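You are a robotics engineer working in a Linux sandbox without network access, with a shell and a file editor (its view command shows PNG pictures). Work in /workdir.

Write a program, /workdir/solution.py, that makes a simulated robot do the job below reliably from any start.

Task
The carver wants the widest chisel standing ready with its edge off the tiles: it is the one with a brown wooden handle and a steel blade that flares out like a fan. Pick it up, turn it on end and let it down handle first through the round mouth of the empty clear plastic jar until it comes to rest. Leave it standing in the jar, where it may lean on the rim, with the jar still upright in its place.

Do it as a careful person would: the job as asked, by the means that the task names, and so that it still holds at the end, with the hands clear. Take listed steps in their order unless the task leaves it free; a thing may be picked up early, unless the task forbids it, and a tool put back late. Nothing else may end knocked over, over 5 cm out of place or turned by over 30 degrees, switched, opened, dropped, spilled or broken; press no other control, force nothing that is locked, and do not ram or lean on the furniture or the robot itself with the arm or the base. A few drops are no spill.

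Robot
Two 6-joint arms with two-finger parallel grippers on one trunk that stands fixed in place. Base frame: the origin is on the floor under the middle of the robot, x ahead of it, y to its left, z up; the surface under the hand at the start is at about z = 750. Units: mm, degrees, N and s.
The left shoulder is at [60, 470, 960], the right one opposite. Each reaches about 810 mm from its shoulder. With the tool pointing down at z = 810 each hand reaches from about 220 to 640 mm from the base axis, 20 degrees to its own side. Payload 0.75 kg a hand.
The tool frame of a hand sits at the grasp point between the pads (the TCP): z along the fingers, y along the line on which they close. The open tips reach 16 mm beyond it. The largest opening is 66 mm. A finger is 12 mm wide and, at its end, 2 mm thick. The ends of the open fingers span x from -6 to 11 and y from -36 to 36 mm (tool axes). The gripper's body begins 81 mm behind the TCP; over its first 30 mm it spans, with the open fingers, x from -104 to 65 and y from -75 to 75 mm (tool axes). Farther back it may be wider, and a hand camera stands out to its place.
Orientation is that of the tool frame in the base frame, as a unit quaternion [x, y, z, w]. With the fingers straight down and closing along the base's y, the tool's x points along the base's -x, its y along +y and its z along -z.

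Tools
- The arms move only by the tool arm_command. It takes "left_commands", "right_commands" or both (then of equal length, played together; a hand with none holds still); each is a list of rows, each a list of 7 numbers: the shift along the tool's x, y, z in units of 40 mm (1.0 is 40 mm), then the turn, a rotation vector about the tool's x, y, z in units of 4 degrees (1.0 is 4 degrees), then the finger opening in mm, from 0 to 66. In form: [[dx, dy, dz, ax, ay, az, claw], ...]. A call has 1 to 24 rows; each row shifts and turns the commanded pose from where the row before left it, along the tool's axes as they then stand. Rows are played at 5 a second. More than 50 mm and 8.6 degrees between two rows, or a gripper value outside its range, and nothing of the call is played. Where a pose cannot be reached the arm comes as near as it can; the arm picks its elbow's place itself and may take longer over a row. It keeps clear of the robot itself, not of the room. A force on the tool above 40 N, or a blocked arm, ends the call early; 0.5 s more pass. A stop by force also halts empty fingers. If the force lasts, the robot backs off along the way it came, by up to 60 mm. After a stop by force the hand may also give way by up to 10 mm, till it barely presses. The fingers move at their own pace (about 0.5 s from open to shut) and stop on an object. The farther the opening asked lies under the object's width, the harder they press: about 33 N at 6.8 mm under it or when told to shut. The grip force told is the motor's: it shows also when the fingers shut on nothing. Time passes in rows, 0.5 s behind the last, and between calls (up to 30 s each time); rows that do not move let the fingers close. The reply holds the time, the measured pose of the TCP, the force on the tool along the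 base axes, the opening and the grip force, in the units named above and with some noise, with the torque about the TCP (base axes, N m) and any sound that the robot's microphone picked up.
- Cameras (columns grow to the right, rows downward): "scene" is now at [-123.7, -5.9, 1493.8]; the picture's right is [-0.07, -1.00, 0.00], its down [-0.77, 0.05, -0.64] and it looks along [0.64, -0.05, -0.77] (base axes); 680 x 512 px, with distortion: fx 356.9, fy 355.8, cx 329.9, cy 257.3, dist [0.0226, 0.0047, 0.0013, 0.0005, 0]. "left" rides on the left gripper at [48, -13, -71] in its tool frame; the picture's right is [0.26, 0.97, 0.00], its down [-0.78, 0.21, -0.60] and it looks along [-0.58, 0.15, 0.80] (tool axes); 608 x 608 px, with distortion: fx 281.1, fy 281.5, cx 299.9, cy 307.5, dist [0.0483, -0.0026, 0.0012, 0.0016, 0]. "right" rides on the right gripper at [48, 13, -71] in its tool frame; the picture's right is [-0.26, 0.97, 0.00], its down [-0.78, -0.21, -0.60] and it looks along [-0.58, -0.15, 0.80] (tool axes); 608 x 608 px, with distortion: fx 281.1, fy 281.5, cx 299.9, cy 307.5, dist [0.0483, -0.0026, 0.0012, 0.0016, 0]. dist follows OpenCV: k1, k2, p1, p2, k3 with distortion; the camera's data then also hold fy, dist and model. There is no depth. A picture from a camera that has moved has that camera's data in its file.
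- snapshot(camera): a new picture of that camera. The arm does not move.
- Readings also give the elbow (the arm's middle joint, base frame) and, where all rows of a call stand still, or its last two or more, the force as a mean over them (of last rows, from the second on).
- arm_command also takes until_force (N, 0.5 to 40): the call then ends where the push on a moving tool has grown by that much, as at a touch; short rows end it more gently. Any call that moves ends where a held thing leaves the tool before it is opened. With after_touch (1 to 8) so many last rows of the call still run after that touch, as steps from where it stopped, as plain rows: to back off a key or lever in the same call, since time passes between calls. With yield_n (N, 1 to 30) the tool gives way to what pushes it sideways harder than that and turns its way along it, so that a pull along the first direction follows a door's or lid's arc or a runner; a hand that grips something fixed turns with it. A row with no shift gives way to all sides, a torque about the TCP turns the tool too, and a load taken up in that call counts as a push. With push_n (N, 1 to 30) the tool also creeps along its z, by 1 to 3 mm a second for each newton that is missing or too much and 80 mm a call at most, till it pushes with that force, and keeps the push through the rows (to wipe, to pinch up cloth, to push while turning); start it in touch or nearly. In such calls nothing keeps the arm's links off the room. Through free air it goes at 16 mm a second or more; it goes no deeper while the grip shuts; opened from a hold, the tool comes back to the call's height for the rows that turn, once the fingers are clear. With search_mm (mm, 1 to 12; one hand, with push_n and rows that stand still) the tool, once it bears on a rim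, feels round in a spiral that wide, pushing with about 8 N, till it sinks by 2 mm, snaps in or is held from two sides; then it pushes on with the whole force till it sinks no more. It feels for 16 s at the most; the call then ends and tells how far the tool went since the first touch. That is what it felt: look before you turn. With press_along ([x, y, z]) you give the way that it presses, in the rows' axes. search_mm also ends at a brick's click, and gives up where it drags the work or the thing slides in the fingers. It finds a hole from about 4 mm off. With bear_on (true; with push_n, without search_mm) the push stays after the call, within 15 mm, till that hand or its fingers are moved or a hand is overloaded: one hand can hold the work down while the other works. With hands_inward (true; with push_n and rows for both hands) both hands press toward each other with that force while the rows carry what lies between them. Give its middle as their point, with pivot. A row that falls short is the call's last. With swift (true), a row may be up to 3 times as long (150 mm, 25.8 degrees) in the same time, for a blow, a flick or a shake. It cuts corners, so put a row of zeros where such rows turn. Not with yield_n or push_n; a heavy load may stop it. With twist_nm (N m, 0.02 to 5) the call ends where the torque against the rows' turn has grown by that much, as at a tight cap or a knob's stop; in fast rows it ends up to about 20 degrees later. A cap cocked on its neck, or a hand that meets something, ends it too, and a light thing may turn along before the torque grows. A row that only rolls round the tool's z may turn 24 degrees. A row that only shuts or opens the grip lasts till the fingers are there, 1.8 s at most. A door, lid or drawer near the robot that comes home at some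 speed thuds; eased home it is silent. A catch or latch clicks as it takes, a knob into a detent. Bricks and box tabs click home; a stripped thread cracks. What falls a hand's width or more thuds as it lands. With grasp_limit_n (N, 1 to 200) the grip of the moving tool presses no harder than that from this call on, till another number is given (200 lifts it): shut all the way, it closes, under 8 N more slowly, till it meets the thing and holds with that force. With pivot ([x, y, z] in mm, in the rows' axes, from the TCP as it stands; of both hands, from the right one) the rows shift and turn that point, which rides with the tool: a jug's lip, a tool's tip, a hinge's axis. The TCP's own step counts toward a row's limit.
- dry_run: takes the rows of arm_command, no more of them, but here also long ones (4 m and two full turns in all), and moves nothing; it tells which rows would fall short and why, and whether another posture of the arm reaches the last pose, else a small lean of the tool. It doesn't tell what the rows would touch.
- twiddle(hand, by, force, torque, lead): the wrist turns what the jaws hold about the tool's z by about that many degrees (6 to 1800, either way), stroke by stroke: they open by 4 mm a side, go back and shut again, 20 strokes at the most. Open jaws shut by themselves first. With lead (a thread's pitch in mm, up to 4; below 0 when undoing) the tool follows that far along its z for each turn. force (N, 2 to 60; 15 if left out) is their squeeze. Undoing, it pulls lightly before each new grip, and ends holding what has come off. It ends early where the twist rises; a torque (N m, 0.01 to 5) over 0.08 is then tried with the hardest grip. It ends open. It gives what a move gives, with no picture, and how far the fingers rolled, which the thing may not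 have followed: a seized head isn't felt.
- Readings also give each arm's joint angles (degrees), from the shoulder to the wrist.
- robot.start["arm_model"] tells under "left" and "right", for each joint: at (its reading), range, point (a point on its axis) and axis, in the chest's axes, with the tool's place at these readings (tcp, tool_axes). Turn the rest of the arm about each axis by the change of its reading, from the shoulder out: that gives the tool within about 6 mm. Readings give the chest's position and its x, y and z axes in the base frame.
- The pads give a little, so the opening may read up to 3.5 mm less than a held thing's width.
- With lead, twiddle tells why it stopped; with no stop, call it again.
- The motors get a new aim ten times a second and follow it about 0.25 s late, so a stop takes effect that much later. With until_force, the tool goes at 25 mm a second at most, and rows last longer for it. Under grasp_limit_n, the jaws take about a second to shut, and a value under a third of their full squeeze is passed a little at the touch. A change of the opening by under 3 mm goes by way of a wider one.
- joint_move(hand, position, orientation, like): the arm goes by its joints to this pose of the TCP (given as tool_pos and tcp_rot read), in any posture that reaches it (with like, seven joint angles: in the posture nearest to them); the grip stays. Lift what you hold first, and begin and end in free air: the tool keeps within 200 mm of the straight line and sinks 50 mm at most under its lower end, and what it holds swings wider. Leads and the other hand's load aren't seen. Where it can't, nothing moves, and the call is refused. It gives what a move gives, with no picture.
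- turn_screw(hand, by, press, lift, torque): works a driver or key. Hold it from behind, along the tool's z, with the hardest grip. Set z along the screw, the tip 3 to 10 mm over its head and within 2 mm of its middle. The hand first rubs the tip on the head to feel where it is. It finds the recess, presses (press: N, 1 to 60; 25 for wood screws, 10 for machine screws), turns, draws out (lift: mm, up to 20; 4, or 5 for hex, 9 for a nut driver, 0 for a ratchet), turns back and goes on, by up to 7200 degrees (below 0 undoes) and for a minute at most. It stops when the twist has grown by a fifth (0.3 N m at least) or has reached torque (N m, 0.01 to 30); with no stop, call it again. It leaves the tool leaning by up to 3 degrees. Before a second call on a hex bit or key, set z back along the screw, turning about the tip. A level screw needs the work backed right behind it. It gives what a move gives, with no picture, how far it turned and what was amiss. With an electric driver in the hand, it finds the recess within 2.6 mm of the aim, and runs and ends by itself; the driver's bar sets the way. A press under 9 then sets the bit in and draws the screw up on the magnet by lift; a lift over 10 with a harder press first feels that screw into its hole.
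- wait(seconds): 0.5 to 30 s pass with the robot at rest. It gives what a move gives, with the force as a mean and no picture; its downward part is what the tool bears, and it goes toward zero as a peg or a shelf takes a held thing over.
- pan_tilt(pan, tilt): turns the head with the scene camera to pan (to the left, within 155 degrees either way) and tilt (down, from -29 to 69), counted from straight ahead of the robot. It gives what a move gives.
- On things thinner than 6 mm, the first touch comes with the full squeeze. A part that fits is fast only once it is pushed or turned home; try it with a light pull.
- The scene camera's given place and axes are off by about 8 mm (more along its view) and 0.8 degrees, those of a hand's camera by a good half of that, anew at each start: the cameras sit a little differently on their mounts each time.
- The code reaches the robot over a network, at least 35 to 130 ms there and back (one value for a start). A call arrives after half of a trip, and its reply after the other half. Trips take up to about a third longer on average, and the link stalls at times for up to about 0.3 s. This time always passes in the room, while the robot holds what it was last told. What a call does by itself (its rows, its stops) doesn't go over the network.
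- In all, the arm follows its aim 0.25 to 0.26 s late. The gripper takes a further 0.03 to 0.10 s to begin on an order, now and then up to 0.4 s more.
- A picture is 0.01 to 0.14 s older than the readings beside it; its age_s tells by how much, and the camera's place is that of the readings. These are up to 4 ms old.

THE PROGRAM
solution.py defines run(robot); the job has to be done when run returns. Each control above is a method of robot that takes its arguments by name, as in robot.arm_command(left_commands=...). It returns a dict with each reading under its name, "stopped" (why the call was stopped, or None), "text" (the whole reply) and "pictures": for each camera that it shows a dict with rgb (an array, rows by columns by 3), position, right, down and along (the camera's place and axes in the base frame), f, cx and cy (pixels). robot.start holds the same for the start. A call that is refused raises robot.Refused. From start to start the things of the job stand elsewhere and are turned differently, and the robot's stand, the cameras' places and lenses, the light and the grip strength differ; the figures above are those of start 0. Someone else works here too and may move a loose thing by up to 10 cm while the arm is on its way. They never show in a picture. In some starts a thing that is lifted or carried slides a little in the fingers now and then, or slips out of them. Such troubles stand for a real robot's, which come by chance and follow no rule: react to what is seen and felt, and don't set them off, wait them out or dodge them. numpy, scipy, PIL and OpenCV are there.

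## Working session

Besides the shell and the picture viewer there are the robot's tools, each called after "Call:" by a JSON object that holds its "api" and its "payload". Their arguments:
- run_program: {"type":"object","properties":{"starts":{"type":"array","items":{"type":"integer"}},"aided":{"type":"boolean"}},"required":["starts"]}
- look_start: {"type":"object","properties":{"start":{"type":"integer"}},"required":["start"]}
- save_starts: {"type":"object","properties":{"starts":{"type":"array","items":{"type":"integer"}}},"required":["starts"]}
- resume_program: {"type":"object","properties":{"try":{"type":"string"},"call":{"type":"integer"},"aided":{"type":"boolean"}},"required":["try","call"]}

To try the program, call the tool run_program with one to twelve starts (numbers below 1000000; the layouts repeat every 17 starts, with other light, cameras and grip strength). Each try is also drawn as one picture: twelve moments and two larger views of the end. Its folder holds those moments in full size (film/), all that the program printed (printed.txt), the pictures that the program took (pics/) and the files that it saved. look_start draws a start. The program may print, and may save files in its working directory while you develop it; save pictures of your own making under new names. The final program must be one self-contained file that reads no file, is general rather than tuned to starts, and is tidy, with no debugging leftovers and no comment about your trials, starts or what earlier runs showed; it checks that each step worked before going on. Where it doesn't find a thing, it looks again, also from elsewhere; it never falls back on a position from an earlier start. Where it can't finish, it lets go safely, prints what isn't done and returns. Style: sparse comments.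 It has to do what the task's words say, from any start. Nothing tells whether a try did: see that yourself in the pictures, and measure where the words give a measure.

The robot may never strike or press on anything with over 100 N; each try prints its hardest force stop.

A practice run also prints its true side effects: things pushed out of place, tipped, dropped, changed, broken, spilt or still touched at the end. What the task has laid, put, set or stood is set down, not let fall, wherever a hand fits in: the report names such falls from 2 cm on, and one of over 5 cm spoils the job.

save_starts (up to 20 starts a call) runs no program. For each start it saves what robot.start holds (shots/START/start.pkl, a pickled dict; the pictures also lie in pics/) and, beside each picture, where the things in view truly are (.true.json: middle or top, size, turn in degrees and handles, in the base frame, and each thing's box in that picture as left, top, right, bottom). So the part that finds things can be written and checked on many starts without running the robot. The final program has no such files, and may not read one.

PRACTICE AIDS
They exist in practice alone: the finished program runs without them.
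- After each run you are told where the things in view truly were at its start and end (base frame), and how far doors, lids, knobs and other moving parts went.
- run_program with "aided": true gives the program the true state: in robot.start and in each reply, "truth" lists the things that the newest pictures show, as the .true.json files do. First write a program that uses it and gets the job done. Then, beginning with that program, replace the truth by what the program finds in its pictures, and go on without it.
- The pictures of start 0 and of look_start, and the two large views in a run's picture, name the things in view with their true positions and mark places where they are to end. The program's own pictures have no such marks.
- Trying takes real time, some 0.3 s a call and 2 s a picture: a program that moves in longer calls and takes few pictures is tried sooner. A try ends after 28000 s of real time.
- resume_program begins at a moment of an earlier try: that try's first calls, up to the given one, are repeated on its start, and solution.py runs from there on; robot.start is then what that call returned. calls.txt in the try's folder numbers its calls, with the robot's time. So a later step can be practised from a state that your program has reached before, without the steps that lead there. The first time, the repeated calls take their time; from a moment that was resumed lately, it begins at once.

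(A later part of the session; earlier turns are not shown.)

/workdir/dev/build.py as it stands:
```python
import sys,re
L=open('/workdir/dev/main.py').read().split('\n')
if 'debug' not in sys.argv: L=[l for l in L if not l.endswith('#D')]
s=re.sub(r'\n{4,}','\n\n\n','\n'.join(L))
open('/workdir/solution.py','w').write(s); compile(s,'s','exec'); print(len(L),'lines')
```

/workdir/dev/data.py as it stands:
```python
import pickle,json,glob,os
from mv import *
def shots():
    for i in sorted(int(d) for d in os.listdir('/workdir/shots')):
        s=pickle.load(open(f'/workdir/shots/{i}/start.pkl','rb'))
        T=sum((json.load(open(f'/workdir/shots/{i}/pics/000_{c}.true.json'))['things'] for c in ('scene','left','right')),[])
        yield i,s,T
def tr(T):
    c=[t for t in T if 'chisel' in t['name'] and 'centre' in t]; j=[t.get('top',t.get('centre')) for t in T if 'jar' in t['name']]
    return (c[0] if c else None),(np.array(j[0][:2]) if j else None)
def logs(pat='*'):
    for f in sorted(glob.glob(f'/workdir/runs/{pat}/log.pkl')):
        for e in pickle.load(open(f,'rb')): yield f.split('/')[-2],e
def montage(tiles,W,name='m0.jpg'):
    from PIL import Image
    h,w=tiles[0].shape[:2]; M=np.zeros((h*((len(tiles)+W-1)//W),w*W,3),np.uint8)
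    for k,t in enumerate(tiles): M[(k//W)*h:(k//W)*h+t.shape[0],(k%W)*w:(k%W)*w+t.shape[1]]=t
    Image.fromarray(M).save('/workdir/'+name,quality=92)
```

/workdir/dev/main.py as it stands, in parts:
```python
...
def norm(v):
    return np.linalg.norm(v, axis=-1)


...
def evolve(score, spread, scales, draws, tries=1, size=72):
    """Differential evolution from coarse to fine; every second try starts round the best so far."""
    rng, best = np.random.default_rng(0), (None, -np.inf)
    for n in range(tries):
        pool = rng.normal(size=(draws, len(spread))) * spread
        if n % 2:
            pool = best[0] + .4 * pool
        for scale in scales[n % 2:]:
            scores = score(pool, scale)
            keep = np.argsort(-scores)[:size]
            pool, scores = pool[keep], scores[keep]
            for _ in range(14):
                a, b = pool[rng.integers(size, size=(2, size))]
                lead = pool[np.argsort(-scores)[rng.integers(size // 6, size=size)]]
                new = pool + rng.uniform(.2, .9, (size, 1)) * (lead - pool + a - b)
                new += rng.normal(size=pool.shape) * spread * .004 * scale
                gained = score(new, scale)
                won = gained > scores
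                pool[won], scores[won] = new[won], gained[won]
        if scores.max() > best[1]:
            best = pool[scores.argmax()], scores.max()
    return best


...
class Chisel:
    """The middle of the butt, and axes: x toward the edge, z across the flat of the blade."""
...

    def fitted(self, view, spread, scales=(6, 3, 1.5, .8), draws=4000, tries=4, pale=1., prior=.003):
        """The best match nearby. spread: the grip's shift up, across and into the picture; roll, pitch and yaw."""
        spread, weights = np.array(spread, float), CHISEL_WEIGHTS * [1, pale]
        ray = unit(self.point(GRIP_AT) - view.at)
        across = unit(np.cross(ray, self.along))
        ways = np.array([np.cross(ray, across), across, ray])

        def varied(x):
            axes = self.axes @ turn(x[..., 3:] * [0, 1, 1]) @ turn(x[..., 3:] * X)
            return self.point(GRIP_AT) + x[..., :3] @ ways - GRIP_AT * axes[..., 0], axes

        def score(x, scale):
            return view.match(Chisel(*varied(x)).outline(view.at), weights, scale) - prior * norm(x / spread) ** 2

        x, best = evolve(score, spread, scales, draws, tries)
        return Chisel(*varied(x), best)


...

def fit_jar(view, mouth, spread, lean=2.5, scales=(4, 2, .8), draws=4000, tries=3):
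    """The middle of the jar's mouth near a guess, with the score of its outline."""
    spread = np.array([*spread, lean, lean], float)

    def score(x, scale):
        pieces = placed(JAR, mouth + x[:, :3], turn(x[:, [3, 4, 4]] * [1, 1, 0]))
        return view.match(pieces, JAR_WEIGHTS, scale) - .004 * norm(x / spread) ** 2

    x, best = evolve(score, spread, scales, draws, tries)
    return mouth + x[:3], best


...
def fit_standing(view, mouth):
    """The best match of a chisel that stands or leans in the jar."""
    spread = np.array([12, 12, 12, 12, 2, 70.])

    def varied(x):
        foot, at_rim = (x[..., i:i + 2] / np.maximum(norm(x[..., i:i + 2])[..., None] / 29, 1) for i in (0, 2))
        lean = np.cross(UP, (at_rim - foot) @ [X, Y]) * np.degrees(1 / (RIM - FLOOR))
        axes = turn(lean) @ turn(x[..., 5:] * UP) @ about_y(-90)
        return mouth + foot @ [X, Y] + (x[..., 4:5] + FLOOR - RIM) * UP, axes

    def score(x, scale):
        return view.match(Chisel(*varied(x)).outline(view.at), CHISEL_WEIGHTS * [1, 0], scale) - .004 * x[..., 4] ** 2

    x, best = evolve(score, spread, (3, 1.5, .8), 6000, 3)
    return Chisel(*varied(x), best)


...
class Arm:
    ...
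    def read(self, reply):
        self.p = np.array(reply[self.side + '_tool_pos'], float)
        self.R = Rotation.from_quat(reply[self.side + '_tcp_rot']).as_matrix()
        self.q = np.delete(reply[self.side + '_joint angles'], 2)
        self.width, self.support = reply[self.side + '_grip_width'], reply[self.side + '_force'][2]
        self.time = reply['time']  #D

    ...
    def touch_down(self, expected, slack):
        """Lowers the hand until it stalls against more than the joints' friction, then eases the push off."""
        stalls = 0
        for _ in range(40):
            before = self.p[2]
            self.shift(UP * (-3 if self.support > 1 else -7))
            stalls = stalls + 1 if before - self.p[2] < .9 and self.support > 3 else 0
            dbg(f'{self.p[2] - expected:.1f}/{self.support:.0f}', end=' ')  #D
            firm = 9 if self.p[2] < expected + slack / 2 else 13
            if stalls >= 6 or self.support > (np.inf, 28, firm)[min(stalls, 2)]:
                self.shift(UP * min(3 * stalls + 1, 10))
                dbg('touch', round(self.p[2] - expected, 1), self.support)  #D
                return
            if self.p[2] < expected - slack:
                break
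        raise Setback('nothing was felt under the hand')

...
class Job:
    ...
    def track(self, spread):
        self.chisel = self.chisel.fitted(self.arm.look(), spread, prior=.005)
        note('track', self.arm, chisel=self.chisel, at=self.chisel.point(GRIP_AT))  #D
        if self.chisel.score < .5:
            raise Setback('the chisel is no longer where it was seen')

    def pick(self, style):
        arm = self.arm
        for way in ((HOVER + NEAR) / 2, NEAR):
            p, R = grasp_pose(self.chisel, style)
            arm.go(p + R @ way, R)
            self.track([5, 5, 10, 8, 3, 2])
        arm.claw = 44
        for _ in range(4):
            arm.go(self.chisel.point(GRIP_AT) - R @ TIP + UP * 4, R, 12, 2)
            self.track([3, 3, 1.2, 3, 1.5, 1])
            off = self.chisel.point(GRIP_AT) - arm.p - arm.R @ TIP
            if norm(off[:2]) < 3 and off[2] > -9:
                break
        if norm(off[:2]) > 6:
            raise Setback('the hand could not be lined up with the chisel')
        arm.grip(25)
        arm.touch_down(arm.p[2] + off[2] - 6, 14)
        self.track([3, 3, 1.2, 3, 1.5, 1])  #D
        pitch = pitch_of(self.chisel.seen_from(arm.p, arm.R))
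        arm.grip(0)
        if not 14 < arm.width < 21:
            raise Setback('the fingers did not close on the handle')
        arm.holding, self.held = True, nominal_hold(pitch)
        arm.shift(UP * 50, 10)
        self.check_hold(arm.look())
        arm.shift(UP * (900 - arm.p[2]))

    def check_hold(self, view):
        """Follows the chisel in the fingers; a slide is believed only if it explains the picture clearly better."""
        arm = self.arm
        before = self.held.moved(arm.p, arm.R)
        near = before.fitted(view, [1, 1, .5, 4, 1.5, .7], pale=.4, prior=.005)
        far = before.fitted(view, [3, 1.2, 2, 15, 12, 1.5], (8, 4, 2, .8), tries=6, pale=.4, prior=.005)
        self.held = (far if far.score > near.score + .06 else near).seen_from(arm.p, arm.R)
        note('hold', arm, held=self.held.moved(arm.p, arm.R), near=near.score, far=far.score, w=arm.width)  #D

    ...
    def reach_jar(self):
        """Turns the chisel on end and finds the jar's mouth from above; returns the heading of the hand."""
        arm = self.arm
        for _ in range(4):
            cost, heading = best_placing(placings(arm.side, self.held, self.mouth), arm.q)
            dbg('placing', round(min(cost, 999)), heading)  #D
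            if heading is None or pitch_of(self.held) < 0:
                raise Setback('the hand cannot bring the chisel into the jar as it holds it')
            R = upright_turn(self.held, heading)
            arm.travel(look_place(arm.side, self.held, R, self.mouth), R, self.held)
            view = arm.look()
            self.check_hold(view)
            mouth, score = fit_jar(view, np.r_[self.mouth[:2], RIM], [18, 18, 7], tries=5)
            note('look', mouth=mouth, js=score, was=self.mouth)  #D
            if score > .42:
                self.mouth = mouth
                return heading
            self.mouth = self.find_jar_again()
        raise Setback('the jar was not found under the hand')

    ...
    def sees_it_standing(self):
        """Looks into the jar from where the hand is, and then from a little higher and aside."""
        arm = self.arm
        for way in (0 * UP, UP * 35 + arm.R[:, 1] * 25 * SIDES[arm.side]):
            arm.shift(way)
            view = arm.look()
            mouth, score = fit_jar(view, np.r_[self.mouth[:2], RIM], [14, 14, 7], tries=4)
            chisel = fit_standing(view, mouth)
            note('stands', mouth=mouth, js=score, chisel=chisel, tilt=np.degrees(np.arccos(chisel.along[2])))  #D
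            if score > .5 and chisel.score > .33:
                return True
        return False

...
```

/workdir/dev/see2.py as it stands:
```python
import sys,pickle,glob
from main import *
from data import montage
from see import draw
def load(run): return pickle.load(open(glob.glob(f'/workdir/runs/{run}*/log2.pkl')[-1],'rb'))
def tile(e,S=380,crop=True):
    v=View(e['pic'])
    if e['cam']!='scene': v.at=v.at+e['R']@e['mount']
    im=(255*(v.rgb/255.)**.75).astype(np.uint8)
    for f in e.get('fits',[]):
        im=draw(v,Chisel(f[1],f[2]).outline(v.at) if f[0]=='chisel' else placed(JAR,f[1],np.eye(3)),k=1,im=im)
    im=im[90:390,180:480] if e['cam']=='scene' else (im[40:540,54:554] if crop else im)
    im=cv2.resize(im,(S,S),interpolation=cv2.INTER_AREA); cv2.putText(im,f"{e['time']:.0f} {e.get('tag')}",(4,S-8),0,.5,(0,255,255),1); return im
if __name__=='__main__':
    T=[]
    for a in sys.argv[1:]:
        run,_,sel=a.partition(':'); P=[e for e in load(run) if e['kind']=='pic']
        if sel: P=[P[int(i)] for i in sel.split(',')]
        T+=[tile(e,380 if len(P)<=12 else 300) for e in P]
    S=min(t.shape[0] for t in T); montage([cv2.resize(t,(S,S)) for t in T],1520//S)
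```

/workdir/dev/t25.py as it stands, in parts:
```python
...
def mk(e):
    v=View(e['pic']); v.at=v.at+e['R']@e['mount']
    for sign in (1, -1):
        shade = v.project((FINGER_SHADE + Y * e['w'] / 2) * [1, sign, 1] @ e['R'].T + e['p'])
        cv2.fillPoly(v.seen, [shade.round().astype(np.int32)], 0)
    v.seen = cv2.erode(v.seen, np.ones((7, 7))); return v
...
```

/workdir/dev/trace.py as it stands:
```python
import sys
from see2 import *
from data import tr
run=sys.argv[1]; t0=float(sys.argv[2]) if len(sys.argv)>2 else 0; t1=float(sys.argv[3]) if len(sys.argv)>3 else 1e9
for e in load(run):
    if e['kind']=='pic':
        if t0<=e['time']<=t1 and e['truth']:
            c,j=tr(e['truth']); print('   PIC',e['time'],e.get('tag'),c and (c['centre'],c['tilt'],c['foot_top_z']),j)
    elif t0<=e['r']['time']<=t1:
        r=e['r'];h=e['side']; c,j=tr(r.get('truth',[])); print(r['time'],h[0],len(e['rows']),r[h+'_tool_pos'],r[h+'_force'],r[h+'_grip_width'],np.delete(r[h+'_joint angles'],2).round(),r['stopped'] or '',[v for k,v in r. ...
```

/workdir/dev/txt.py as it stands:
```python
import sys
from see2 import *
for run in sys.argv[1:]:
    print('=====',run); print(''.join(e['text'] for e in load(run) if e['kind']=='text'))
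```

```bash
cd /workdir/dev; python txt.py 012_start212 012_start211; python trace.py 012_start212 40 68
```

```text
===== 012_start212
[10] survey chisel s=0.53 grip=[544.4 270.3 757.7] yaw=99 like=0.84 mouth=[407.5 130.6 845.7] js=0.74
[22] survey chisel s=1.01 grip=[280.7 300.9 761.9] yaw=143 like=1.71 mouth=[407.5 130.6 845.7] js=0.74
plan 35 left (10, 15, 6) True
[35] hover chisel s=1.19 grip=[-30.5   4.6 132.7] pitch=8 skew=-5.9 like=1.87 mount=[ 6.3  1.7 -5. ]
[46] track chisel s=1.21 grip=[-28.4   1.6  86. ] pitch=8 skew=-6.5 at=[291.6 302.5 760.9]
[50] track chisel s=1.20 grip=[-30.7   0.2  38.9] pitch=8 skew=-5.4 at=[294.6 303.8 760.9]
[55] track chisel s=0.96 grip=[0.  3.8 3. ] pitch=8 skew=-6.3 at=[296.8 304.7 760.1]
7.3/8 5.1/6 1.9/9 1.8/22 SETBACK the arm stopped: stopped in row 1 (left hand): the force on the tool passed its limit at 40 N (the readings are from after the stop); the commanded pose is now the measured one
[72] survey chisel s=0.53 grip=[544.9 270.3 757.5] yaw=99 like=0.84 mouth=[407.6 130.6 845.5] js=0.74
[83] survey chisel s=1.01 grip=[280.2 300.7 762.3] yaw=143 like=1.7 mouth=[407.6 130.6 845.5] js=0.74
plan 40 left (10, -8, 0) True
[94] hover chisel s=1.10 grip=[-20.   18.5 142.6] pitch=12 skew=-1.5 like=1.76 mount=[ 6.3  1.7 -5. ]
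[106] track chisel s=1.13 grip=[-33.7   2.3  83.5] pitch=9 skew=-0.8 at=[292.9 315.4 755.3]
[109] track chisel s=1.15 grip=[-29.5   4.5  36.8] pitch=10 skew=-0.1 at=[296.8 315.8 756.7]
   go 4 [ 0.3 -0.8 -0.5]
[116] track chisel s=0.95 grip=[-1.   0.5  2. ] pitch=9 skew=-0.3 at=[298.7 314.9 758.4]
3.1/7 0.7/11 0.6/26 SETBACK the arm stopped: stopped in row 1 (left hand): the force on the tool passed its limit at 40 N (the readings are from after the stop); the commanded pose is now the measured one
[133] survey chisel s=0.57 grip=[539.4 282.9 757.1] yaw=-78 like=0.84 mouth=[407.5 130.6 845.9] js=0.74
[144] survey chisel s=1.01 grip=[280.3 301.  763.4] yaw=143 like=1.7 mouth=[407.5 130.6 845.9] js=0.74
plan 44 left (16, 15, 6) True
[156] hover chisel s=1.19 grip=[-33.1   4.4 140. ] pitch=16 skew=-5.8 like=1.86 mount=[ 6.3  1.7 -5. ]
[169] track chisel s=1.20 grip=[-31.    3.6  83.5] pitch=14 skew=-6.5 at=[292.6 301.9 761.5]
[174] track chisel s=1.20 grip=[-30.8   0.7  38.1] pitch=14 skew=-5.8 at=[295.8 302.5 761.4]
[180] track chisel s=0.94 grip=[1.1 2.7 4. ] pitch=13 skew=-6.3 at=[298.1 303.2 760. ]
8.1/8 5.6/8 2.6/8 2.1/20 2.1/32 touch 2.0 9.0
[188] track chisel s=0.93 grip=[-0.6  0.8 -2.8] pitch=13 skew=-6.1 at=[300.  302.2 759.6]
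[194] hold held s=0.64 grip=[-0.4  0.5 -3.5] pitch=13 skew=0.7 near=0.56 far=0.64 w=16.6
placing 4 -80
[208] hold held s=0.55 grip=[-0.4  0.3 -3.7] pitch=14 skew=0.7 near=0.55 far=0.55 w=16.6
[208] look mouth=[389.6 113.3 847.7] js=0.57 was=[407.5 130.6 845.9]
[219] hold held s=0.54 grip=[-0.5  0.4 -3.6] pitch=14 skew=0.6 near=0.54 far=0.54 w=16.6
[219] line mouth=[389.8 112.5 847.5] js=0.49 off=0.48
[229] hold held s=0.53 grip=[-0.4  0.3 -3.5] pitch=13 skew=0.6 near=0.53 far=0.53 w=16.6
[229] line mouth=[390.5 113.5 849. ] js=0.47 off=1.08
[238] hold held s=0.53 grip=[-0.4  0.4 -3.5] pitch=14 skew=0.5 near=0.53 far=0.53 w=16.6
11.8/7 9.7/6 6.8/7 3.9/7 4.0/11 3.7/12 touch 3.6 -0.3
[251] hold held s=0.51 grip=[-0.5  0.3 -3.4] pitch=12 skew=0.2 near=0.51 far=0.52 w=16.6
[264] stands mouth=[390.6 112.4 854.4] js=1.05 chisel s=0.60 grip=[392.1  82.1 858.7] yaw=-74 tilt=16.36
[276] end

===== 012_start211
[11] survey chisel s=0.76 grip=[404.2 127.4 760. ] yaw=-169 like=1.45 mouth=[423.7 -94.3 843.2] js=0.8
plan 4 left (28, 0, 0) True
[26] hover chisel s=0.96 grip=[ -4.4   7.2 149.8] pitch=32 skew=-4.8 like=1.59 mount=[-2.7 -2.   3.3]
[39] track chisel s=0.85 grip=[-33.7   0.9  85.6] pitch=27 skew=-0.4 at=[393.6 133.5 755.4]
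   go 4 [ 0.5  0.8 -1.9]
[47] track chisel s=0.42 grip=[-29.9  -7.2  35.1] pitch=32 skew=3.4 at=[394.6 126.9 756.4]
SETBACK the chisel is no longer where it was seen
[62] survey chisel s=0.76 grip=[404.5 127.5 759.7] yaw=-169 like=1.45 mouth=[423.8 -94.3 843.2] js=0.8
plan 16 left (28, 0, 0) True
[76] hover chisel s=0.95 grip=[ -5.    7.  151.1] pitch=31 skew=-4.8 like=1.58 mount=[-2.7 -2.   3.3]
[87] track chisel s=0.83 grip=[-32.7   1.   84.7] pitch=27 skew=-0.1 at=[393.9 133.7 755.3]
[91] track chisel s=0.80 grip=[-35.9  -2.5  37.8] pitch=27 skew=-0.5 at=[396.1 133.7 757.1]
[96] track chisel s=0.59 grip=[-0.2 -2.6  3.7] pitch=26 skew=-0.2 at=[399.4 131.2 757.3]
[101] track chisel s=0.53 grip=[1.3 1.7 5.5] pitch=26 skew=0.7 at=[401.4 132.1 755.7]
9.4/5 7.1/6 3.3/5 2.2/10 2.2/12 2.0/19 touch 2.0 10.1
[110] track chisel s=0.50 grip=[-2.9  2.  -3.5] pitch=26 skew=0.4 at=[401.5 132.2 756.6]
SETBACK the chisel is no longer where it was seen
[124] survey chisel s=0.76 grip=[404.2 127.3 760.2] yaw=-169 like=1.45 mouth=[423.5 -94.3 843.3] js=0.8
plan 28 left (10, 8, -6) True
[137] hover chisel s=1.11 grip=[-12.9   3.8 132.9] pitch=13 skew=1.1 like=1.78 mount=[-2.7 -2.   3.3]
[148] track chisel s=1.03 grip=[-27.9   1.3  85.3] pitch=11 skew=5.9 at=[392.2 127.8 756.3]
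[153] track chisel s=0.95 grip=[-31.6  -1.8  35.9] pitch=10 skew=5.4 at=[394.6 128.8 757.4]
[158] track chisel s=0.69 grip=[-1.6 -2.2  4. ] pitch=10 skew=6.1 at=[398.  127.1 757.1]
[162] track chisel s=0.67 grip=[1.2 2.3 5.9] pitch=10 skew=6.1 at=[397.9 127.2 756.4]
9.9/4 6.8/5 4.4/5 2.9/8 2.9/12 2.9/16 touch 2.8 8.6
[172] track chisel s=0.61 grip=[-0.3  2.8 -3.2] pitch=10 skew=6.2 at=[399.2 127.4 756.2]
[178] hold held s=0.35 grip=[ 0.8  0.1 -5.6] pitch=9 skew=0.6 near=0.35 far=0.34 w=16.5
placing 4 -90
[192] hold held s=0.41 grip=[ 0.1 -0.1 -5.7] pitch=11 skew=0.1 near=0.41 far=0.42 w=16.6
[192] look mouth=[416.2 -97.6 847.4] js=0.77 was=[423.5 -94.3 843.3]
[204] hold held s=0.41 grip=[ 0.  -0.1 -5.6] pitch=11 skew=-0.1 near=0.41 far=0.41 w=16.6
[204] line mouth=[416.2 -97.4 844.2] js=0.53 off=1.13
   go 5 [0.2 0.1 0.4]
[218] hold held s=0.38 grip=[ 0.1 -0.1 -5.7] pitch=11 skew=-0.1 near=0.38 far=0.39 w=16.6
[218] line mouth=[418.7 -96.9 844.5] js=0.49 off=1.89
[227] hold held s=0.41 grip=[ 0.2 -0.1 -5.9] pitch=11 skew=-0.1 near=0.41 far=0.41 w=16.6
16.6/4 12.0/3 9.1/4 8.4/6 8.4/9 touch 8.2 4.5
[241] hold held s=0.42 grip=[ 0.2 -0.2 -5.8] pitch=11 skew=-0.1 near=0.42 far=0.42 w=16.6
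[256] stands mouth=[419.5 -98.8 850.7] js=0.96 chisel s=0.58 grip=[ 413.8 -128.4  852.9] yaw=-81 tilt=14.4
[266] end
Traceback (most recent call last):
  File "/workdir/dev/trace.py", line 9, in <module>
    elif t0<=e['r']['time']<=t1:
             ~^^^^^
KeyError: 'r'
```

```bash
cd /workdir/dev; python see2.py 012_start211:0,1,2,3,4,5,6,7,8,9,10,11,12,13,14
```

```text
(no output)
```

View /workdir/m0.jpg

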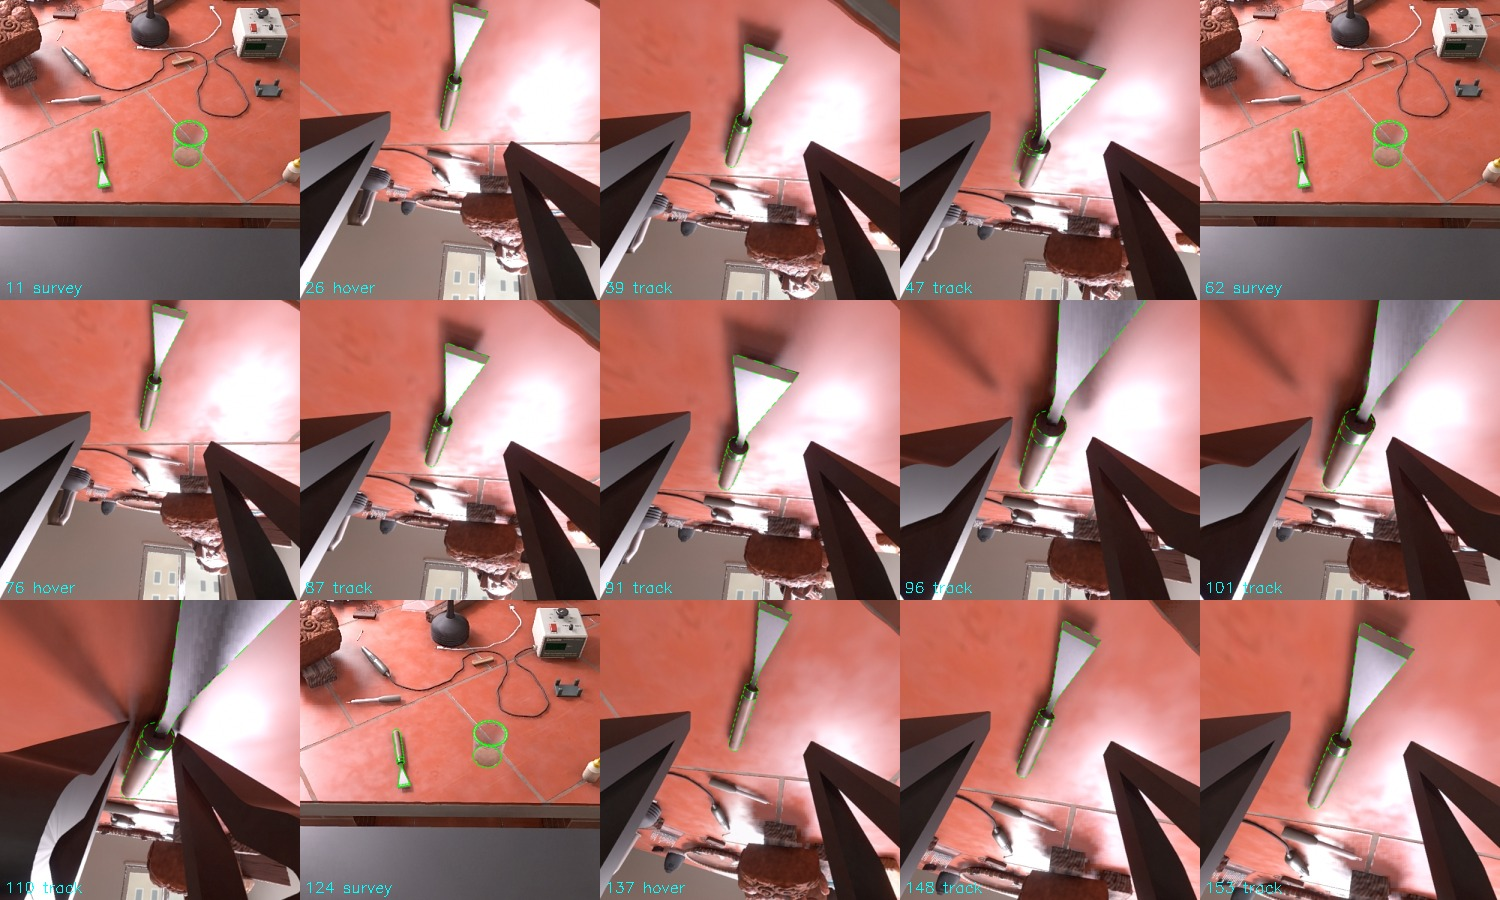

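```bash
cd /workdir/dev; sed -i "s/    if e\['kind'\]=='pic':/    if e['kind']=='text': continue\n    if e['kind']=='pic':/" trace.py; nproc; cat > t30.py <<'E'
# regression of track fits under different search variants
from t25 import *
import main,glob,sys,time
from multiprocessing import Pool
cv2.setNumThreads(1)
def ev(pattern):
  def evolve(score, spread, scales, draws, tries=1, size=72):
    rng, best = np.random.default_rng(SEED), (None, -np.inf)
    for k in pattern:
        pool = rng.normal(size=(draws, len(spread))) * spread
        if k=='b': pool = best[0] + .4 * pool
        if k=='z': pool = .4*pool
        if k=='f': pool = .4*pool
        for scale in scales[dict(w=0,b=1,z=1,f=2)[k]:]:
            scores = score(pool, scale)
            keep = np.argsort(-scores)[:size]
            pool, scores = pool[keep], scores[keep]
            for _ in range(14):
                a, b = pool[rng.integers(size, size=(2, size))]
                lead = pool[np.argsort(-scores)[rng.integers(size // 6, size=size)]]
                new = pool + rng.uniform(.2, .9, (size, 1)) * (lead - pool + a - b)
                new += rng.normal(size=pool.shape) * spread * .004 * scale
                gained = score(new, scale)
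                won = gained > scores
                pool[won], scores[won] = new[won], gained[won]
        if scores.max() > best[1]:
            best = pool[scores.argmax()], scores.max()
    return best
  return evolve
SEED=0
PAT=['wbwb','zwbw','zwbwb','fzwb']
def one(run):
    out=[]; prev=None; n=0
    for e in load(run):
        if e['kind']!='pic' or not e.get('fits') or e['fits'][0][0]!='chisel': continue
        c=Chisel(*e['fits'][0][1:])
        if e['tag']=='hover': n=0
        if e['tag']=='track':
            v=mk(e); n+=1; sp=[5,5,10,8,3,2] if n<3 else [3,3,1.2,3,1.5,1]; r=[]
            for p in PAT:
                main.evolve=ev(p); r.append(prev.fitted(v,sp,prior=.005).score)
            out.append((run,e['time'],n,r))
        prev=c
    return out
if __name__=='__main__':
    runs=[f.split('/')[-2] for f in sorted(glob.glob('/workdir/runs/01[1-9]_*/log2.pkl'))]
    R=sum(Pool(4).map(one,runs),[]); S=np.array([r[3] for r in R]); D=S.max(1,keepdims=True)-S
    print(len(R),PAT,(D.mean(0)*1000),(D>.05).sum(0))
    for r,d in zip(R,D):
        if d.max()>.05: print(r[:3],np.array(r[3])*100)
E
time python t30.py
```

```text
2
68 ['wbwb', 'zwbw', 'zwbwb', 'fzwb'] [8.2 0.7 0.6 0.1] [2 0 0 0]
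('012_start211', 46.9, 2) [42.4 77.8 77.8 77.8]
('012_start226', 58.6, 4) [68.  81.6 81.6 82.9]
real	4m21.512s
user	8m2.544s
sys	0m23.801s
```

```bash
cd /workdir/dev; python - <<'E'
s=open('main.py').read()
def rep(a,b,n=1):
    global s
    assert s.count(a)==n,(a,s.count(a))
    s=s.replace(a,b)
rep('''coarse to fine; every second try starts round the best so far."""
    rng, best = np.random.default_rng(0), (None, -np.inf)''','''coarse to fine; tries start far and wide, round the best so far or round the guess."""
    rng, best = np.random.default_rng(0), (0, -np.inf)''')
rep('''        if n % 2:
            pool = best[0] + .4 * pool
        for scale in scales[n % 2:]:''','''        pool = (pool, best[0] + .4 * pool, .4 * pool)[n % 3]
        for scale in scales[n % 3:]:''')
rep("draws=4000, tries=4, pale=1., prior=.003","draws=4000, tries=5, pale=1., prior=.003")
rep("scales=(4, 2, .8), draws=4000, tries=3)","scales=(4, 2, .8), draws=4000, tries=4)")
rep("[18, 18, 7], tries=5)","[18, 18, 7], tries=7)")
rep("[14, 14, 7], tries=4)","[14, 14, 7], tries=5)")
rep("(3, 1.5, .8), 6000, 3)","(3, 1.5, .8), 6000, 5)")
rep("(8, 4, 2, .8), tries=6,","(8, 4, 2, .8), tries=8,")
rep("pale=.4, prior=.005)\n        far","tries=3, pale=.4, prior=.005)\n        far")
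rep("if self.chisel.score < .5:","if self.chisel.score < .4:")
rep("        self.track([3, 3, 1.2, 3, 1.5, 1])  #D\n","        self.track([3, 3, 1.2, 3, 1.5, 1])\n")
rep("(-3 if self.support > 1 else -7)","(-2.5 if self.support > 1 else -7)")
rep("before - self.p[2] < .9 and","before - self.p[2] < .8 and")
rep("(np.inf, 28, firm)","(28, 16, firm)")
rep("min(3 * stalls + 1, 10)","min(2.5 * stalls + 1, 10)")
open('main.py','w').write(s)
E
python build.py debug
cat > summ.py <<'E'
import sys,re,glob
from see2 import *
for pat in sys.argv[1:]:
  for f in sorted(glob.glob(f'/workdir/runs/{pat}*/log2.pkl')):
    run=f.split('/')[-2]; L=load(run); t=''.join(e['text'] for e in L if e['kind']=='text')
    g=lambda p:[float(x) for x in re.findall(p,t)]
    mn=lambda p:min(g(p),default=-1)
    H=re.findall(r'hold held s=(\S+) grip=\[([^\]]*)\] pitch=(\S+)',t); HG=np.array([[float(x) for x in h[1].split()]+[float(h[2])] for h in H]).reshape(-1,4)
    print(run,'L%d'%(int(run.split('start')[1])%17),re.findall(r'plan \d+ (\w)\w+ (\(.*\)) (\w)',t)[-1:], 'trk %.2f hold %.2f look %.2f line %.2f'%(mn(r'track chisel s=(\S+)'),mn(r'hold held s=(\S+)'),mn(r'look .* js=(\S+)'),mn(r'line .* js=(\S+)')),
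      'st',g(r'stands .* js=(\S+)'),g(r'stands .* s=(\S+)'),g(r'tilt=(\S+)'),'touch',g(r'touch (\S+)'),'hold',HG[:1].ravel(),'d',np.ptp(HG,axis=0) if len(HG) else '', 'Fmax',max(round(norm(np.array(e['r'][e['side']+'_force']))) for e in L if e['kind']=='move'),'SB',t.count('SETBACK'))
E
python summ.py 012
```

```text
932 lines
012_start204 L0 [('l', '(28, 0, 0)', 'T')] trk 0.91 hold 0.42 look 0.48 line 0.43 st [1.03] [0.53] [0.85] touch [-0.5, 13.7] hold [-7.4 -0.4 -4.  26. ] d [0.3 0.3 1.  2. ] Fmax 30 SB 0
012_start206 L2 [('r', '(22, -8, 0)', 'T')] trk 0.78 hold 0.34 look 0.92 line 0.60 st [0.96] [0.53] [0.77] touch [3.4, -1.0] hold [-0.  -0.2 -5.1 20. ] d [0.5 0.  0.5 0. ] Fmax 21 SB 0
012_start207 L3 [('l', '(22, -8, -6)', 'T')] trk 0.83 hold 0.37 look 0.75 line 0.52 st [0.99] [0.54] [4.61] touch [2.1, 5.2] hold [-1.   0.2 -5.7 21. ] d [0.4 0.1 0.3 0. ] Fmax 22 SB 0
012_start211 L7 [('l', '(10, 8, -6)', 'T')] trk 0.42 hold 0.35 look 0.77 line 0.49 st [0.96] [0.58] [14.4] touch [2.0, 2.8, 8.2] hold [ 0.8  0.1 -5.6  9. ] d [0.8 0.3 0.3 2. ] Fmax 29 SB 2
012_start212 L8 [('l', '(16, 15, 6)', 'T')] trk 0.93 hold 0.51 look 0.57 line 0.47 st [1.05] [0.6] [16.36] touch [2.0, 3.6] hold [-0.4  0.5 -3.5 13. ] d [0.1 0.2 0.3 2. ] Fmax 36 SB 2
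012_start213 L9 [('l', '(28, 0, 0)', 'T')] trk 0.84 hold 0.33 look 0.76 line 0.43 st [0.95] [0.51] [1.92] touch [0.5, -0.5] hold [-2.6 -0.1 -5.4 28. ] d [0.4 0.2 0.9 1. ] Fmax 25 SB 0
012_start215 L11 [('r', '(22, 0, 0)', 'T')] trk 0.93 hold 0.39 look 0.88 line 0.46 st [0.92] [0.55] [3.37] touch [-0.5, 3.6] hold [-1.3 -0.4 -5.5 21. ] d [0.3 0.3 0.4 3. ] Fmax 26 SB 0
012_start226 L5 [('l', '(16, -15, -6)', 'T')] trk 0.68 hold 0.43 look 0.83 line 0.50 st [0.94] [0.51] [4.34] touch [1.3, 2.2] hold [-0.8  0.2 -3.5 15. ] d [0.5 0.3 1.4 1. ] Fmax 29 SB 0
```

Call:
{"api": "run_program", "payload": {"starts": [301,302,303,304,305,306,307,308,309,310]}}

```text
start 301: the program ran to its end; ended at 144 s after 67 calls; force stops 0; side effects: none; picture: runs/013_start301/film.png
truly, at the start (base frame, mm): extra wide flat chisel middle [317.0, 145.0, 759.0], turned 129.0 degrees; plastic jar top [380.0, -116.0, 753.0], turned -90.0 degrees; plastic jar middle [380.0, -116.0, 797.0], turned -90.0 degrees; marking scriber middle [506.0, 163.0, 759.0], turned 98.0 degrees; glue bottle middle [320.0, -366.0, 799.0], turned -90.0 degrees; handpiece cord middle [609.0, -179.0, 753.0]; rotary handpiece middle [676.0, 181.0, 763.0], turned 126.0 degrees; collet ring middle [676.0, 181.0, 763.0], turned to -0.0 degrees (shut 0.0, open 60.0)
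truly, at the end (base frame, mm): extra wide flat chisel middle [376.0, -139.0, 840.0], turned -90.0 degrees; plastic jar top [380.0, -116.0, 753.0], turned -90.0 degrees; glue bottle middle [320.0, -366.0, 799.0], turned -90.0 degrees; handpiece rest middle [560.0, -400.0, 765.0], turned -90.0 degrees; large whetstone middle [580.0, -630.0, 764.0], turned -10.0 degrees; whetstone soaking trough middle [560.0, -725.0, 777.0], turned 0.0 degrees
truly, parts that move: collet ring turns from 0 (shut) to 60 (open) degrees: -0 at the start, -0 to -0 on the way, -0 at the end; power switch turns from -14 (shut) to 14 (open) degrees: -14 at the start, -14 to -14 on the way, -14 at the end
The chisel stands in the jar.

start 302: the program ran to its end; ended at 153 s after 69 calls; force stops 0; side effects: none; picture: runs/013_start302/film.png
truly, at the start (base frame, mm): extra wide flat chisel middle [450.0, -6.0, 759.0], turned -87.0 degrees; plastic jar top [430.0, -216.0, 753.0], turned -90.0 degrees; plastic jar middle [430.0, -216.0, 797.0], turned -90.0 degrees; glue bottle middle [370.0, -466.0, 799.0], turned -90.0 degrees; marking scriber middle [556.0, 213.0, 759.0], turned 98.0 degrees; handpiece rest middle [610.0, -350.0, 765.0], turned -90.0 degrees; handpiece cord middle [659.0, -129.0, 753.0]; large whetstone middle [630.0, -580.0, 764.0], turned -10.0 degrees; direction switch middle [786.0, -368.0, 845.0], slid to 0.0 (shut 0.0, open 16.0); power switch middle [787.0, -316.0, 842.0], turned to -14.0 degrees (shut -14.0, open 14.0); rotary handpiece middle [726.0, 231.0, 763.0], turned 126.0 degrees
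truly, at the end (base frame, mm): extra wide flat chisel middle [430.0, -215.0, 843.0], turned 158.0 degrees; plastic jar top [430.0, -216.0, 753.0], turned -90.0 degrees; glue bottle middle [370.0, -466.0, 799.0], turned -90.0 degrees; plastic jar middle [430.0, -216.0, 797.0], turned -90.0 degrees; large whetstone middle [630.0, -580.0, 764.0], turned -10.0 degrees; whetstone soaking trough middle [610.0, -675.0, 777.0], turned 0.0 degrees
truly, parts that move: direction switch slides from 0 (shut) to 16 (open) mm: 0 at the start, 0 to 0 on the way, 0 at the end; power switch turns from -14 (shut) to 14 (open) degrees: -14 at the start, -14 to -14 on the way, -14 at the end; collet ring turns from 0 (shut) to 60 (open) degrees: -0 at the start, -0 to -0 on the way, -0 at the end
The chisel stands in the jar.

start 303: the program ran to its end; ended at 156 s after 68 calls; force stops 0; side effects: none; picture: runs/013_start303/film.png
truly, at the start (base frame, mm): extra wide flat chisel middle [238.0, 287.0, 759.0], turned -110.0 degrees; plastic jar top [380.0, 149.0, 753.0], turned -90.0 degrees; plastic jar middle [380.0, 149.0, 797.0], turned -90.0 degrees; glue bottle middle [320.0, -101.0, 799.0], turned -90.0 degrees; marking scriber middle [506.0, 263.0, 759.0], turned 98.0 degrees; handpiece cord middle [609.0, -79.0, 753.0]
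truly, at the end (base frame, mm): extra wide flat chisel middle [381.0, 153.0, 843.0], turned -57.0 degrees; plastic jar top [380.0, 149.0, 753.0], turned -90.0 degrees; whetstone soaking trough middle [560.0, -625.0, 777.0], turned 0.0 degrees; large whetstone middle [580.0, -530.0, 764.0], turned -10.0 degrees
truly, parts that move: collet ring turns from 0 (shut) to 60 (open) degrees: -0 at the start, -0 to -0 on the way, -0 at the end
The chisel stands in the jar.

start 304: the program ran to its end; ended at 142 s after 66 calls; force stops 0; side effects: none; picture: runs/013_start304/film.png
truly, at the start (base frame, mm): extra wide flat chisel middle [348.0, -61.0, 759.0], turned 171.0 degrees; plastic jar top [430.0, -337.0, 753.0], turned -90.0 degrees; plastic jar middle [430.0, -337.0, 797.0], turned -90.0 degrees; glue bottle middle [370.0, -587.0, 799.0], turned -90.0 degrees; marking scriber middle [556.0, 163.0, 759.0], turned 98.0 degrees; handpiece rest middle [610.0, -400.0, 765.0], turned -90.0 degrees; handpiece cord middle [659.0, -179.0, 753.0]; rotary handpiece middle [726.0, 181.0, 763.0], turned 126.0 degrees
truly, at the end (base frame, mm): extra wide flat chisel middle [426.0, -336.0, 843.0], turned -133.0 degrees; plastic jar top [430.0, -337.0, 753.0], turned -90.0 degrees; glue bottle middle [370.0, -587.0, 799.0], turned -90.0 degrees; plastic jar middle [430.0, -337.0, 797.0], turned -90.0 degrees; handpiece rest middle [610.0, -400.0, 765.0], turned -90.0 degrees
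truly, parts that move: power switch turns from -14 (shut) to 14 (open) degrees: -14 at the start, -14 to -14 on the way, -14 at the end; direction switch slides from 0 (shut) to 16 (open) mm: 0 at the start, 0 to 0 on the way, 0 at the end; speed dial turns from 0 (shut) to 270 (open) degrees: 0 at the start, 0 to 0 on the way, 0 at the end
The chisel stands in the jar.

start 305: the program ran to its end; ended at 153 s after 69 calls; force stops 0; side effects: none; picture: runs/013_start305/film.png
truly, at the start (base frame, mm): extra wide flat chisel middle [419.0, 27.0, 759.0], turned 163.0 degrees; plastic jar top [480.0, -69.0, 753.0], turned -90.0 degrees; glue bottle middle [420.0, -319.0, 799.0], turned -90.0 degrees; plastic jar middle [480.0, -69.0, 797.0], turned -90.0 degrees; marking scriber middle [606.0, 163.0, 759.0], turned 98.0 degrees; handpiece cord middle [709.0, -179.0, 753.0]; handpiece rest middle [660.0, -400.0, 765.0], turned -90.0 degrees
truly, at the end (base frame, mm): extra wide flat chisel middle [478.0, -70.0, 843.0], turned -175.0 degrees; plastic jar top [480.0, -69.0, 753.0], turned -90.0 degrees; glue bottle middle [420.0, -319.0, 799.0], turned -90.0 degrees
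truly, parts that move: collet ring turns from 0 (shut) to 60 (open) degrees: -0 at the start, -0 to -0 on the way, -0 at the end
The chisel stands in the jar.

start 306: the program ran to its end; ended at 155 s after 72 calls; force stops 0; side effects: none; picture: runs/013_start306/film.png
truly, at the start (base frame, mm): extra wide flat chisel middle [356.0, 253.0, 759.0], turned -6.0 degrees; plastic jar top [380.0, -18.0, 753.0], turned -90.0 degrees; plastic jar middle [380.0, -18.0, 797.0], turned -90.0 degrees; marking scriber middle [506.0, 163.0, 759.0], turned 98.0 degrees; glue bottle middle [320.0, -268.0, 799.0], turned -90.0 degrees; handpiece cord middle [609.0, -179.0, 753.0]; pale stick offcut middle [686.0, -158.0, 756.0], turned -68.0 degrees; rotary handpiece middle [676.0, 181.0, 763.0], turned 126.0 degrees
truly, at the end (base frame, mm): extra wide flat chisel middle [382.0, -16.0, 843.0], turned -147.0 degrees; plastic jar top [380.0, -18.0, 753.0], turned -90.0 degrees; glue bottle middle [320.0, -268.0, 799.0], turned -90.0 degrees; handpiece rest middle [560.0, -400.0, 765.0], turned -90.0 degrees; large whetstone middle [580.0, -630.0, 764.0], turned -10.0 degrees; whetstone soaking trough middle [560.0, -725.0, 777.0], turned 0.0 degrees
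truly, parts that move: collet ring turns from 0 (shut) to 60 (open) degrees: -0 at the start, -0 to -0 on the way, -0 at the end
The chisel stands in the jar.

start 307: the program ran to its end; ended at 163 s after 69 calls; force stops 0; side effects: none; picture: runs/013_start307/film.png
truly, at the start (base frame, mm): extra wide flat chisel middle [372.0, 331.0, 759.0], turned 139.0 degrees; plastic jar top [480.0, -12.0, 753.0], turned -90.0 degrees; plastic jar middle [480.0, -12.0, 797.0], turned -90.0 degrees; marking scriber middle [606.0, 213.0, 759.0], turned 98.0 degrees; glue bottle middle [420.0, -262.0, 799.0], turned -90.0 degrees
truly, at the end (base frame, mm): extra wide flat chisel middle [483.0, -14.0, 843.0], turned -120.0 degrees; plastic jar top [480.0, -12.0, 753.0], turned -90.0 degrees; glue bottle middle [420.0, -262.0, 799.0], turned -90.0 degrees
truly, parts that move: collet ring turns from 0 (shut) to 60 (open) degrees: -0 at the start, -0 to -0 on the way, -0 at the end
The chisel stands in the jar.

start 308: the program ran to its end; ended at 144 s after 68 calls; force stops 0; side effects: none; picture: runs/013_start308/film.png
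truly, at the start (base frame, mm): extra wide flat chisel middle [253.0, 47.0, 759.0], turned -96.0 degrees; plastic jar top [430.0, -42.0, 753.0], turned -90.0 degrees; plastic jar middle [430.0, -42.0, 797.0], turned -90.0 degrees; glue bottle middle [370.0, -292.0, 799.0], turned -90.0 degrees; marking scriber middle [556.0, 213.0, 759.0], turned 98.0 degrees; handpiece cord middle [659.0, -129.0, 753.0]; handpiece rest middle [610.0, -350.0, 765.0], turned -90.0 degrees; pale stick offcut middle [736.0, -108.0, 756.0], turned -68.0 degrees; rotary handpiece middle [726.0, 231.0, 763.0], turned 126.0 degrees; collet ring middle [726.0, 231.0, 763.0], turned to -0.0 degrees (shut 0.0, open 60.0)
truly, at the end (base frame, mm): extra wide flat chisel middle [433.0, -43.0, 843.0], turned -128.0 degrees; plastic jar top [430.0, -42.0, 753.0], turned -90.0 degrees; glue bottle middle [370.0, -292.0, 799.0], turned -90.0 degrees; large whetstone middle [630.0, -580.0, 764.0], turned -10.0 degrees; whetstone soaking trough middle [610.0, -675.0, 777.0], turned 0.0 degrees
truly, parts that move: collet ring turns from 0 (shut) to 60 (open) degrees: -0 at the start, -0 to -0 on the way, -0 at the end; power switch turns from -14 (shut) to 14 (open) degrees: -14 at the start, -14 to -14 on the way, -14 at the end; direction switch slides from 0 (shut) to 16 (open) mm: 0 at the start, 0 to 0 on the way, 0 at the end
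The chisel stands in the jar.

start 309: the program ran to its end; ended at 171 s after 87 calls; force stops 0; side effects: none; picture: runs/013_start309/film.png
truly, at the start (base frame, mm): extra wide flat chisel middle [290.0, 134.0, 759.0], turned -118.0 degrees; plastic jar top [430.0, 42.0, 753.0], turned -90.0 degrees; plastic jar middle [430.0, 42.0, 797.0], turned -90.0 degrees; glue bottle middle [370.0, -208.0, 799.0], turned -90.0 degrees; marking scriber middle [556.0, 213.0, 759.0], turned 98.0 degrees; handpiece cord middle [659.0, -129.0, 753.0]
truly, at the end (base frame, mm): extra wide flat chisel middle [434.0, 37.0, 843.0], turned -91.0 degrees; plastic jar top [430.0, 42.0, 753.0], turned -90.0 degrees; glue bottle middle [370.0, -208.0, 799.0], turned -90.0 degrees; large whetstone middle [630.0, -580.0, 764.0], turned -10.0 degrees; whetstone soaking trough middle [610.0, -675.0, 777.0], turned 0.0 degrees
truly, parts that move: collet ring turns from 0 (shut) to 60 (open) degrees: -0 at the start, -0 to -0 on the way, -0 at the end; power switch turns from -14 (shut) to 14 (open) degrees: -14 at the start, -14 to -14 on the way, -14 at the end
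The chisel stands in the jar.

start 310: the program ran to its end; ended at 148 s after 69 calls; force stops 0; side effects: none; picture: runs/013_start310/film.png
truly, at the start (base frame, mm): extra wide flat chisel middle [318.0, -112.0, 759.0], turned 179.0 degrees; plastic jar top [430.0, -349.0, 753.0], turned -90.0 degrees; plastic jar middle [430.0, -349.0, 797.0], turned -90.0 degrees; glue bottle middle [370.0, -599.0, 799.0], turned -90.0 degrees; marking scriber middle [556.0, 163.0, 759.0], turned 98.0 degrees; handpiece rest middle [610.0, -400.0, 765.0], turned -90.0 degrees; handpiece cord middle [659.0, -179.0, 753.0]; large whetstone middle [630.0, -630.0, 764.0], turned -10.0 degrees
truly, at the end (base frame, mm): extra wide flat chisel middle [430.0, -356.0, 843.0], turned -108.0 degrees; plastic jar top [430.0, -349.0, 753.0], turned -90.0 degrees; glue bottle middle [370.0, -599.0, 799.0], turned -90.0 degrees; plastic jar middle [430.0, -349.0, 797.0], turned -90.0 degrees; handpiece rest middle [610.0, -400.0, 765.0], turned -90.0 degrees
truly, parts that move: power switch turns from -14 (shut) to 14 (open) degrees: -14 at the start, -14 to -14 on the way, -14 at the end; direction switch slides from 0 (shut) to 16 (open) mm: 0 at the start, 0 to 0 on the way, 0 at the end; speed dial turns from 0 (shut) to 270 (open) degrees: 0 at the start, 0 to 0 on the way, 0 at the end
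The chisel stands in the jar.
```

```bash
cd /workdir/dev; cp main.py main_v3.py; python summ.py 013; python txt.py 013_start309
```

```text
013_start301 L12 [('l', '(16, 0, 0)', 'T')] trk 0.97 hold 0.45 look 0.83 line 0.43 st [0.98] [0.58] [18.43] touch [-0.3, 4.6] hold [-3.   0.1 -7.2 15. ] d [1.  0.3 0.4 1. ] Fmax 26 SB 0
013_start302 L13 [('r', '(22, 0, 0)', 'T')] trk 0.86 hold 0.35 look 0.62 line 0.45 st [0.87] [0.51] [4.82] touch [1.7, 4.2] hold [-2.8  0.  -6.7 21. ] d [0.4 0.2 0.6 6. ] Fmax 25 SB 0
013_start303 L14 [('l', '(16, -15, -6)', 'T')] trk 0.79 hold 0.39 look 0.64 line 0.43 st [1.02] [0.51] [4.72] touch [2.9, 3.9] hold [ 0.  -0.  -3.6 16. ] d [0.2 0.1 0.3 1. ] Fmax 22 SB 0
013_start304 L15 [('r', '(28, 0, 0)', 'T')] trk 0.78 hold 0.36 look 0.61 line 0.41 st [0.88] [0.53] [1.93] touch [-0.1, 7.2] hold [-2.5 -0.2 -5.6 27. ] d [0.4 0.1 0.5 0. ] Fmax 17 SB 0
013_start305 L16 [('l', '(28, 0, 0)', 'T')] trk 0.87 hold 0.38 look 0.73 line 0.36 st [0.93] [0.51] [2.57] touch [-0.1, 13.8] hold [-1.4  0.3 -4.9 27. ] d [3.1 1.1 1.  2. ] Fmax 27 SB 0
013_start306 L0 [('l', '(28, 0, 0)', 'T')] trk 0.86 hold 0.44 look 0.63 line 0.53 st [0.93] [0.54] [0.84] touch [-0.3, 3.9] hold [-7.3 -0.3 -4.3 27. ] d [4.6 0.4 4.2 2. ] Fmax 29 SB 0
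013_start307 L1 [('l', '(28, 8, 6)', 'T')] trk 0.86 hold 0.40 look 0.79 line 0.46 st [0.95] [0.56] [3.31] touch [2.2, 8.9] hold [-2.6  0.3 -5.4 26. ] d [0.4 0.1 0.6 0. ] Fmax 25 SB 0
013_start308 L2 [('r', '(22, -8, 0)', 'T')] trk 0.88 hold 0.35 look 0.89 line 0.46 st [0.94] [0.54] [1.35] touch [1.8, 9.2] hold [-2.1 -0.  -5.1 21. ] d [5.7 0.5 3.1 6. ] Fmax 22 SB 0
013_start309 L3 [('r', '(22, -8, 0)', 'T')] trk 0.78 hold 0.36 look 0.68 line 0.47 st [0.91] [0.44] [4.14] touch [1.6, -3.2] hold [-1.4 -0.7 -1.2 20. ] d [0.4 0.4 1.4 0. ] Fmax 30 SB 0
013_start310 L4 [('r', '(16, 0, 0)', 'T')] trk 0.95 hold 0.46 look 1.04 line 0.54 st [0.98] [0.44] [1.89] touch [-0.1, 5.3] hold [-0.4 -0.4 -6.  14. ] d [4.6 0.5 3.9 2. ] Fmax 17 SB 0
===== 013_start309
[10] survey chisel s=0.74 grip=[280.  129.4 756.1] yaw=-117 like=1.41 mouth=[424.8  45.7 842.3] js=0.82
plan 14 right (22, -8, 0) True
[26] hover chisel s=0.90 grip=[-33.4  -1.2 137.6] pitch=20 skew=-2.0 like=1.47 mount=[-1.5 -1.6  4.6]
   go 6 [-0.2 -0.2 -2.4]
[43] track chisel s=1.01 grip=[-30.2  -0.9  84.4] pitch=22 skew=-0.2 at=[281.  132.1 765.3]
   go 4 [-0.2 -0.8 -2. ]
[51] track chisel s=1.03 grip=[-32.6  -0.6  38.3] pitch=21 skew=-0.0 at=[281.1 131.2 764.6]
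   go 6 [-2.1 -2.5 -4.8]
[62] track chisel s=0.78 grip=[-3.5 -3.4  2. ] pitch=21 skew=-0.3 at=[282.  130.  763.5]
[68] track chisel s=0.83 grip=[-0.1 -1.6  5.1] pitch=21 skew=0.0 at=[282.3 130.6 762.8]
11.2/-2 11.7/2 12.0/2 11.5/4 9.2/5 4.5/5 1.8/5 1.6/10 1.6/9 touch 1.6 2.9
[79] track chisel s=0.78 grip=[ 0.5  0.3 -4.3] pitch=23 skew=-0.1 at=[282.2 130.  762.6]
[85] hold held s=0.52 grip=[-1.4 -0.7 -1.2] pitch=20 skew=-0.7 near=0.45 far=0.52 w=16.6
placing 4 100
[102] hold held s=0.42 grip=[-1.3 -0.9 -0.7] pitch=20 skew=-0.7 near=0.42 far=0.43 w=16.8
[102] look mouth=[439.6  42.  844.2] js=0.68 was=[424.8  45.7 842.3]
[112] hold held s=0.41 grip=[-1.3 -0.9 -0.6] pitch=20 skew=-0.7 near=0.41 far=0.41 w=16.8
[112] line mouth=[440.7  41.  846.8] js=0.5 off=2.06
[123] hold held s=0.39 grip=[-1.3 -0.9 -0.5] pitch=20 skew=-0.7 near=0.39 far=0.4 w=16.8
[123] line mouth=[440.   40.5 846.3] js=0.47 off=1.67
[131] hold held s=0.38 grip=[-1.7 -1.  -0.1] pitch=20 skew=-0.7 near=0.38 far=0.41 w=16.8
13.9/4 12.8/4 10.3/4 8.3/3 5.3/4 3.8/4 0.1/4 -2.8/6 -3.0/6 -3.2/11 touch -3.2 4.1
[147] hold held s=0.36 grip=[-1.4 -1.1  0.2] pitch=20 skew=-0.5 near=0.36 far=0.38 w=16.8
[160] stands mouth=[439.5  41.9 844.7] js=0.91 chisel s=0.44 grip=[441.7  38.4 850.3] yaw=-115 tilt=4.14
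[171] end
```

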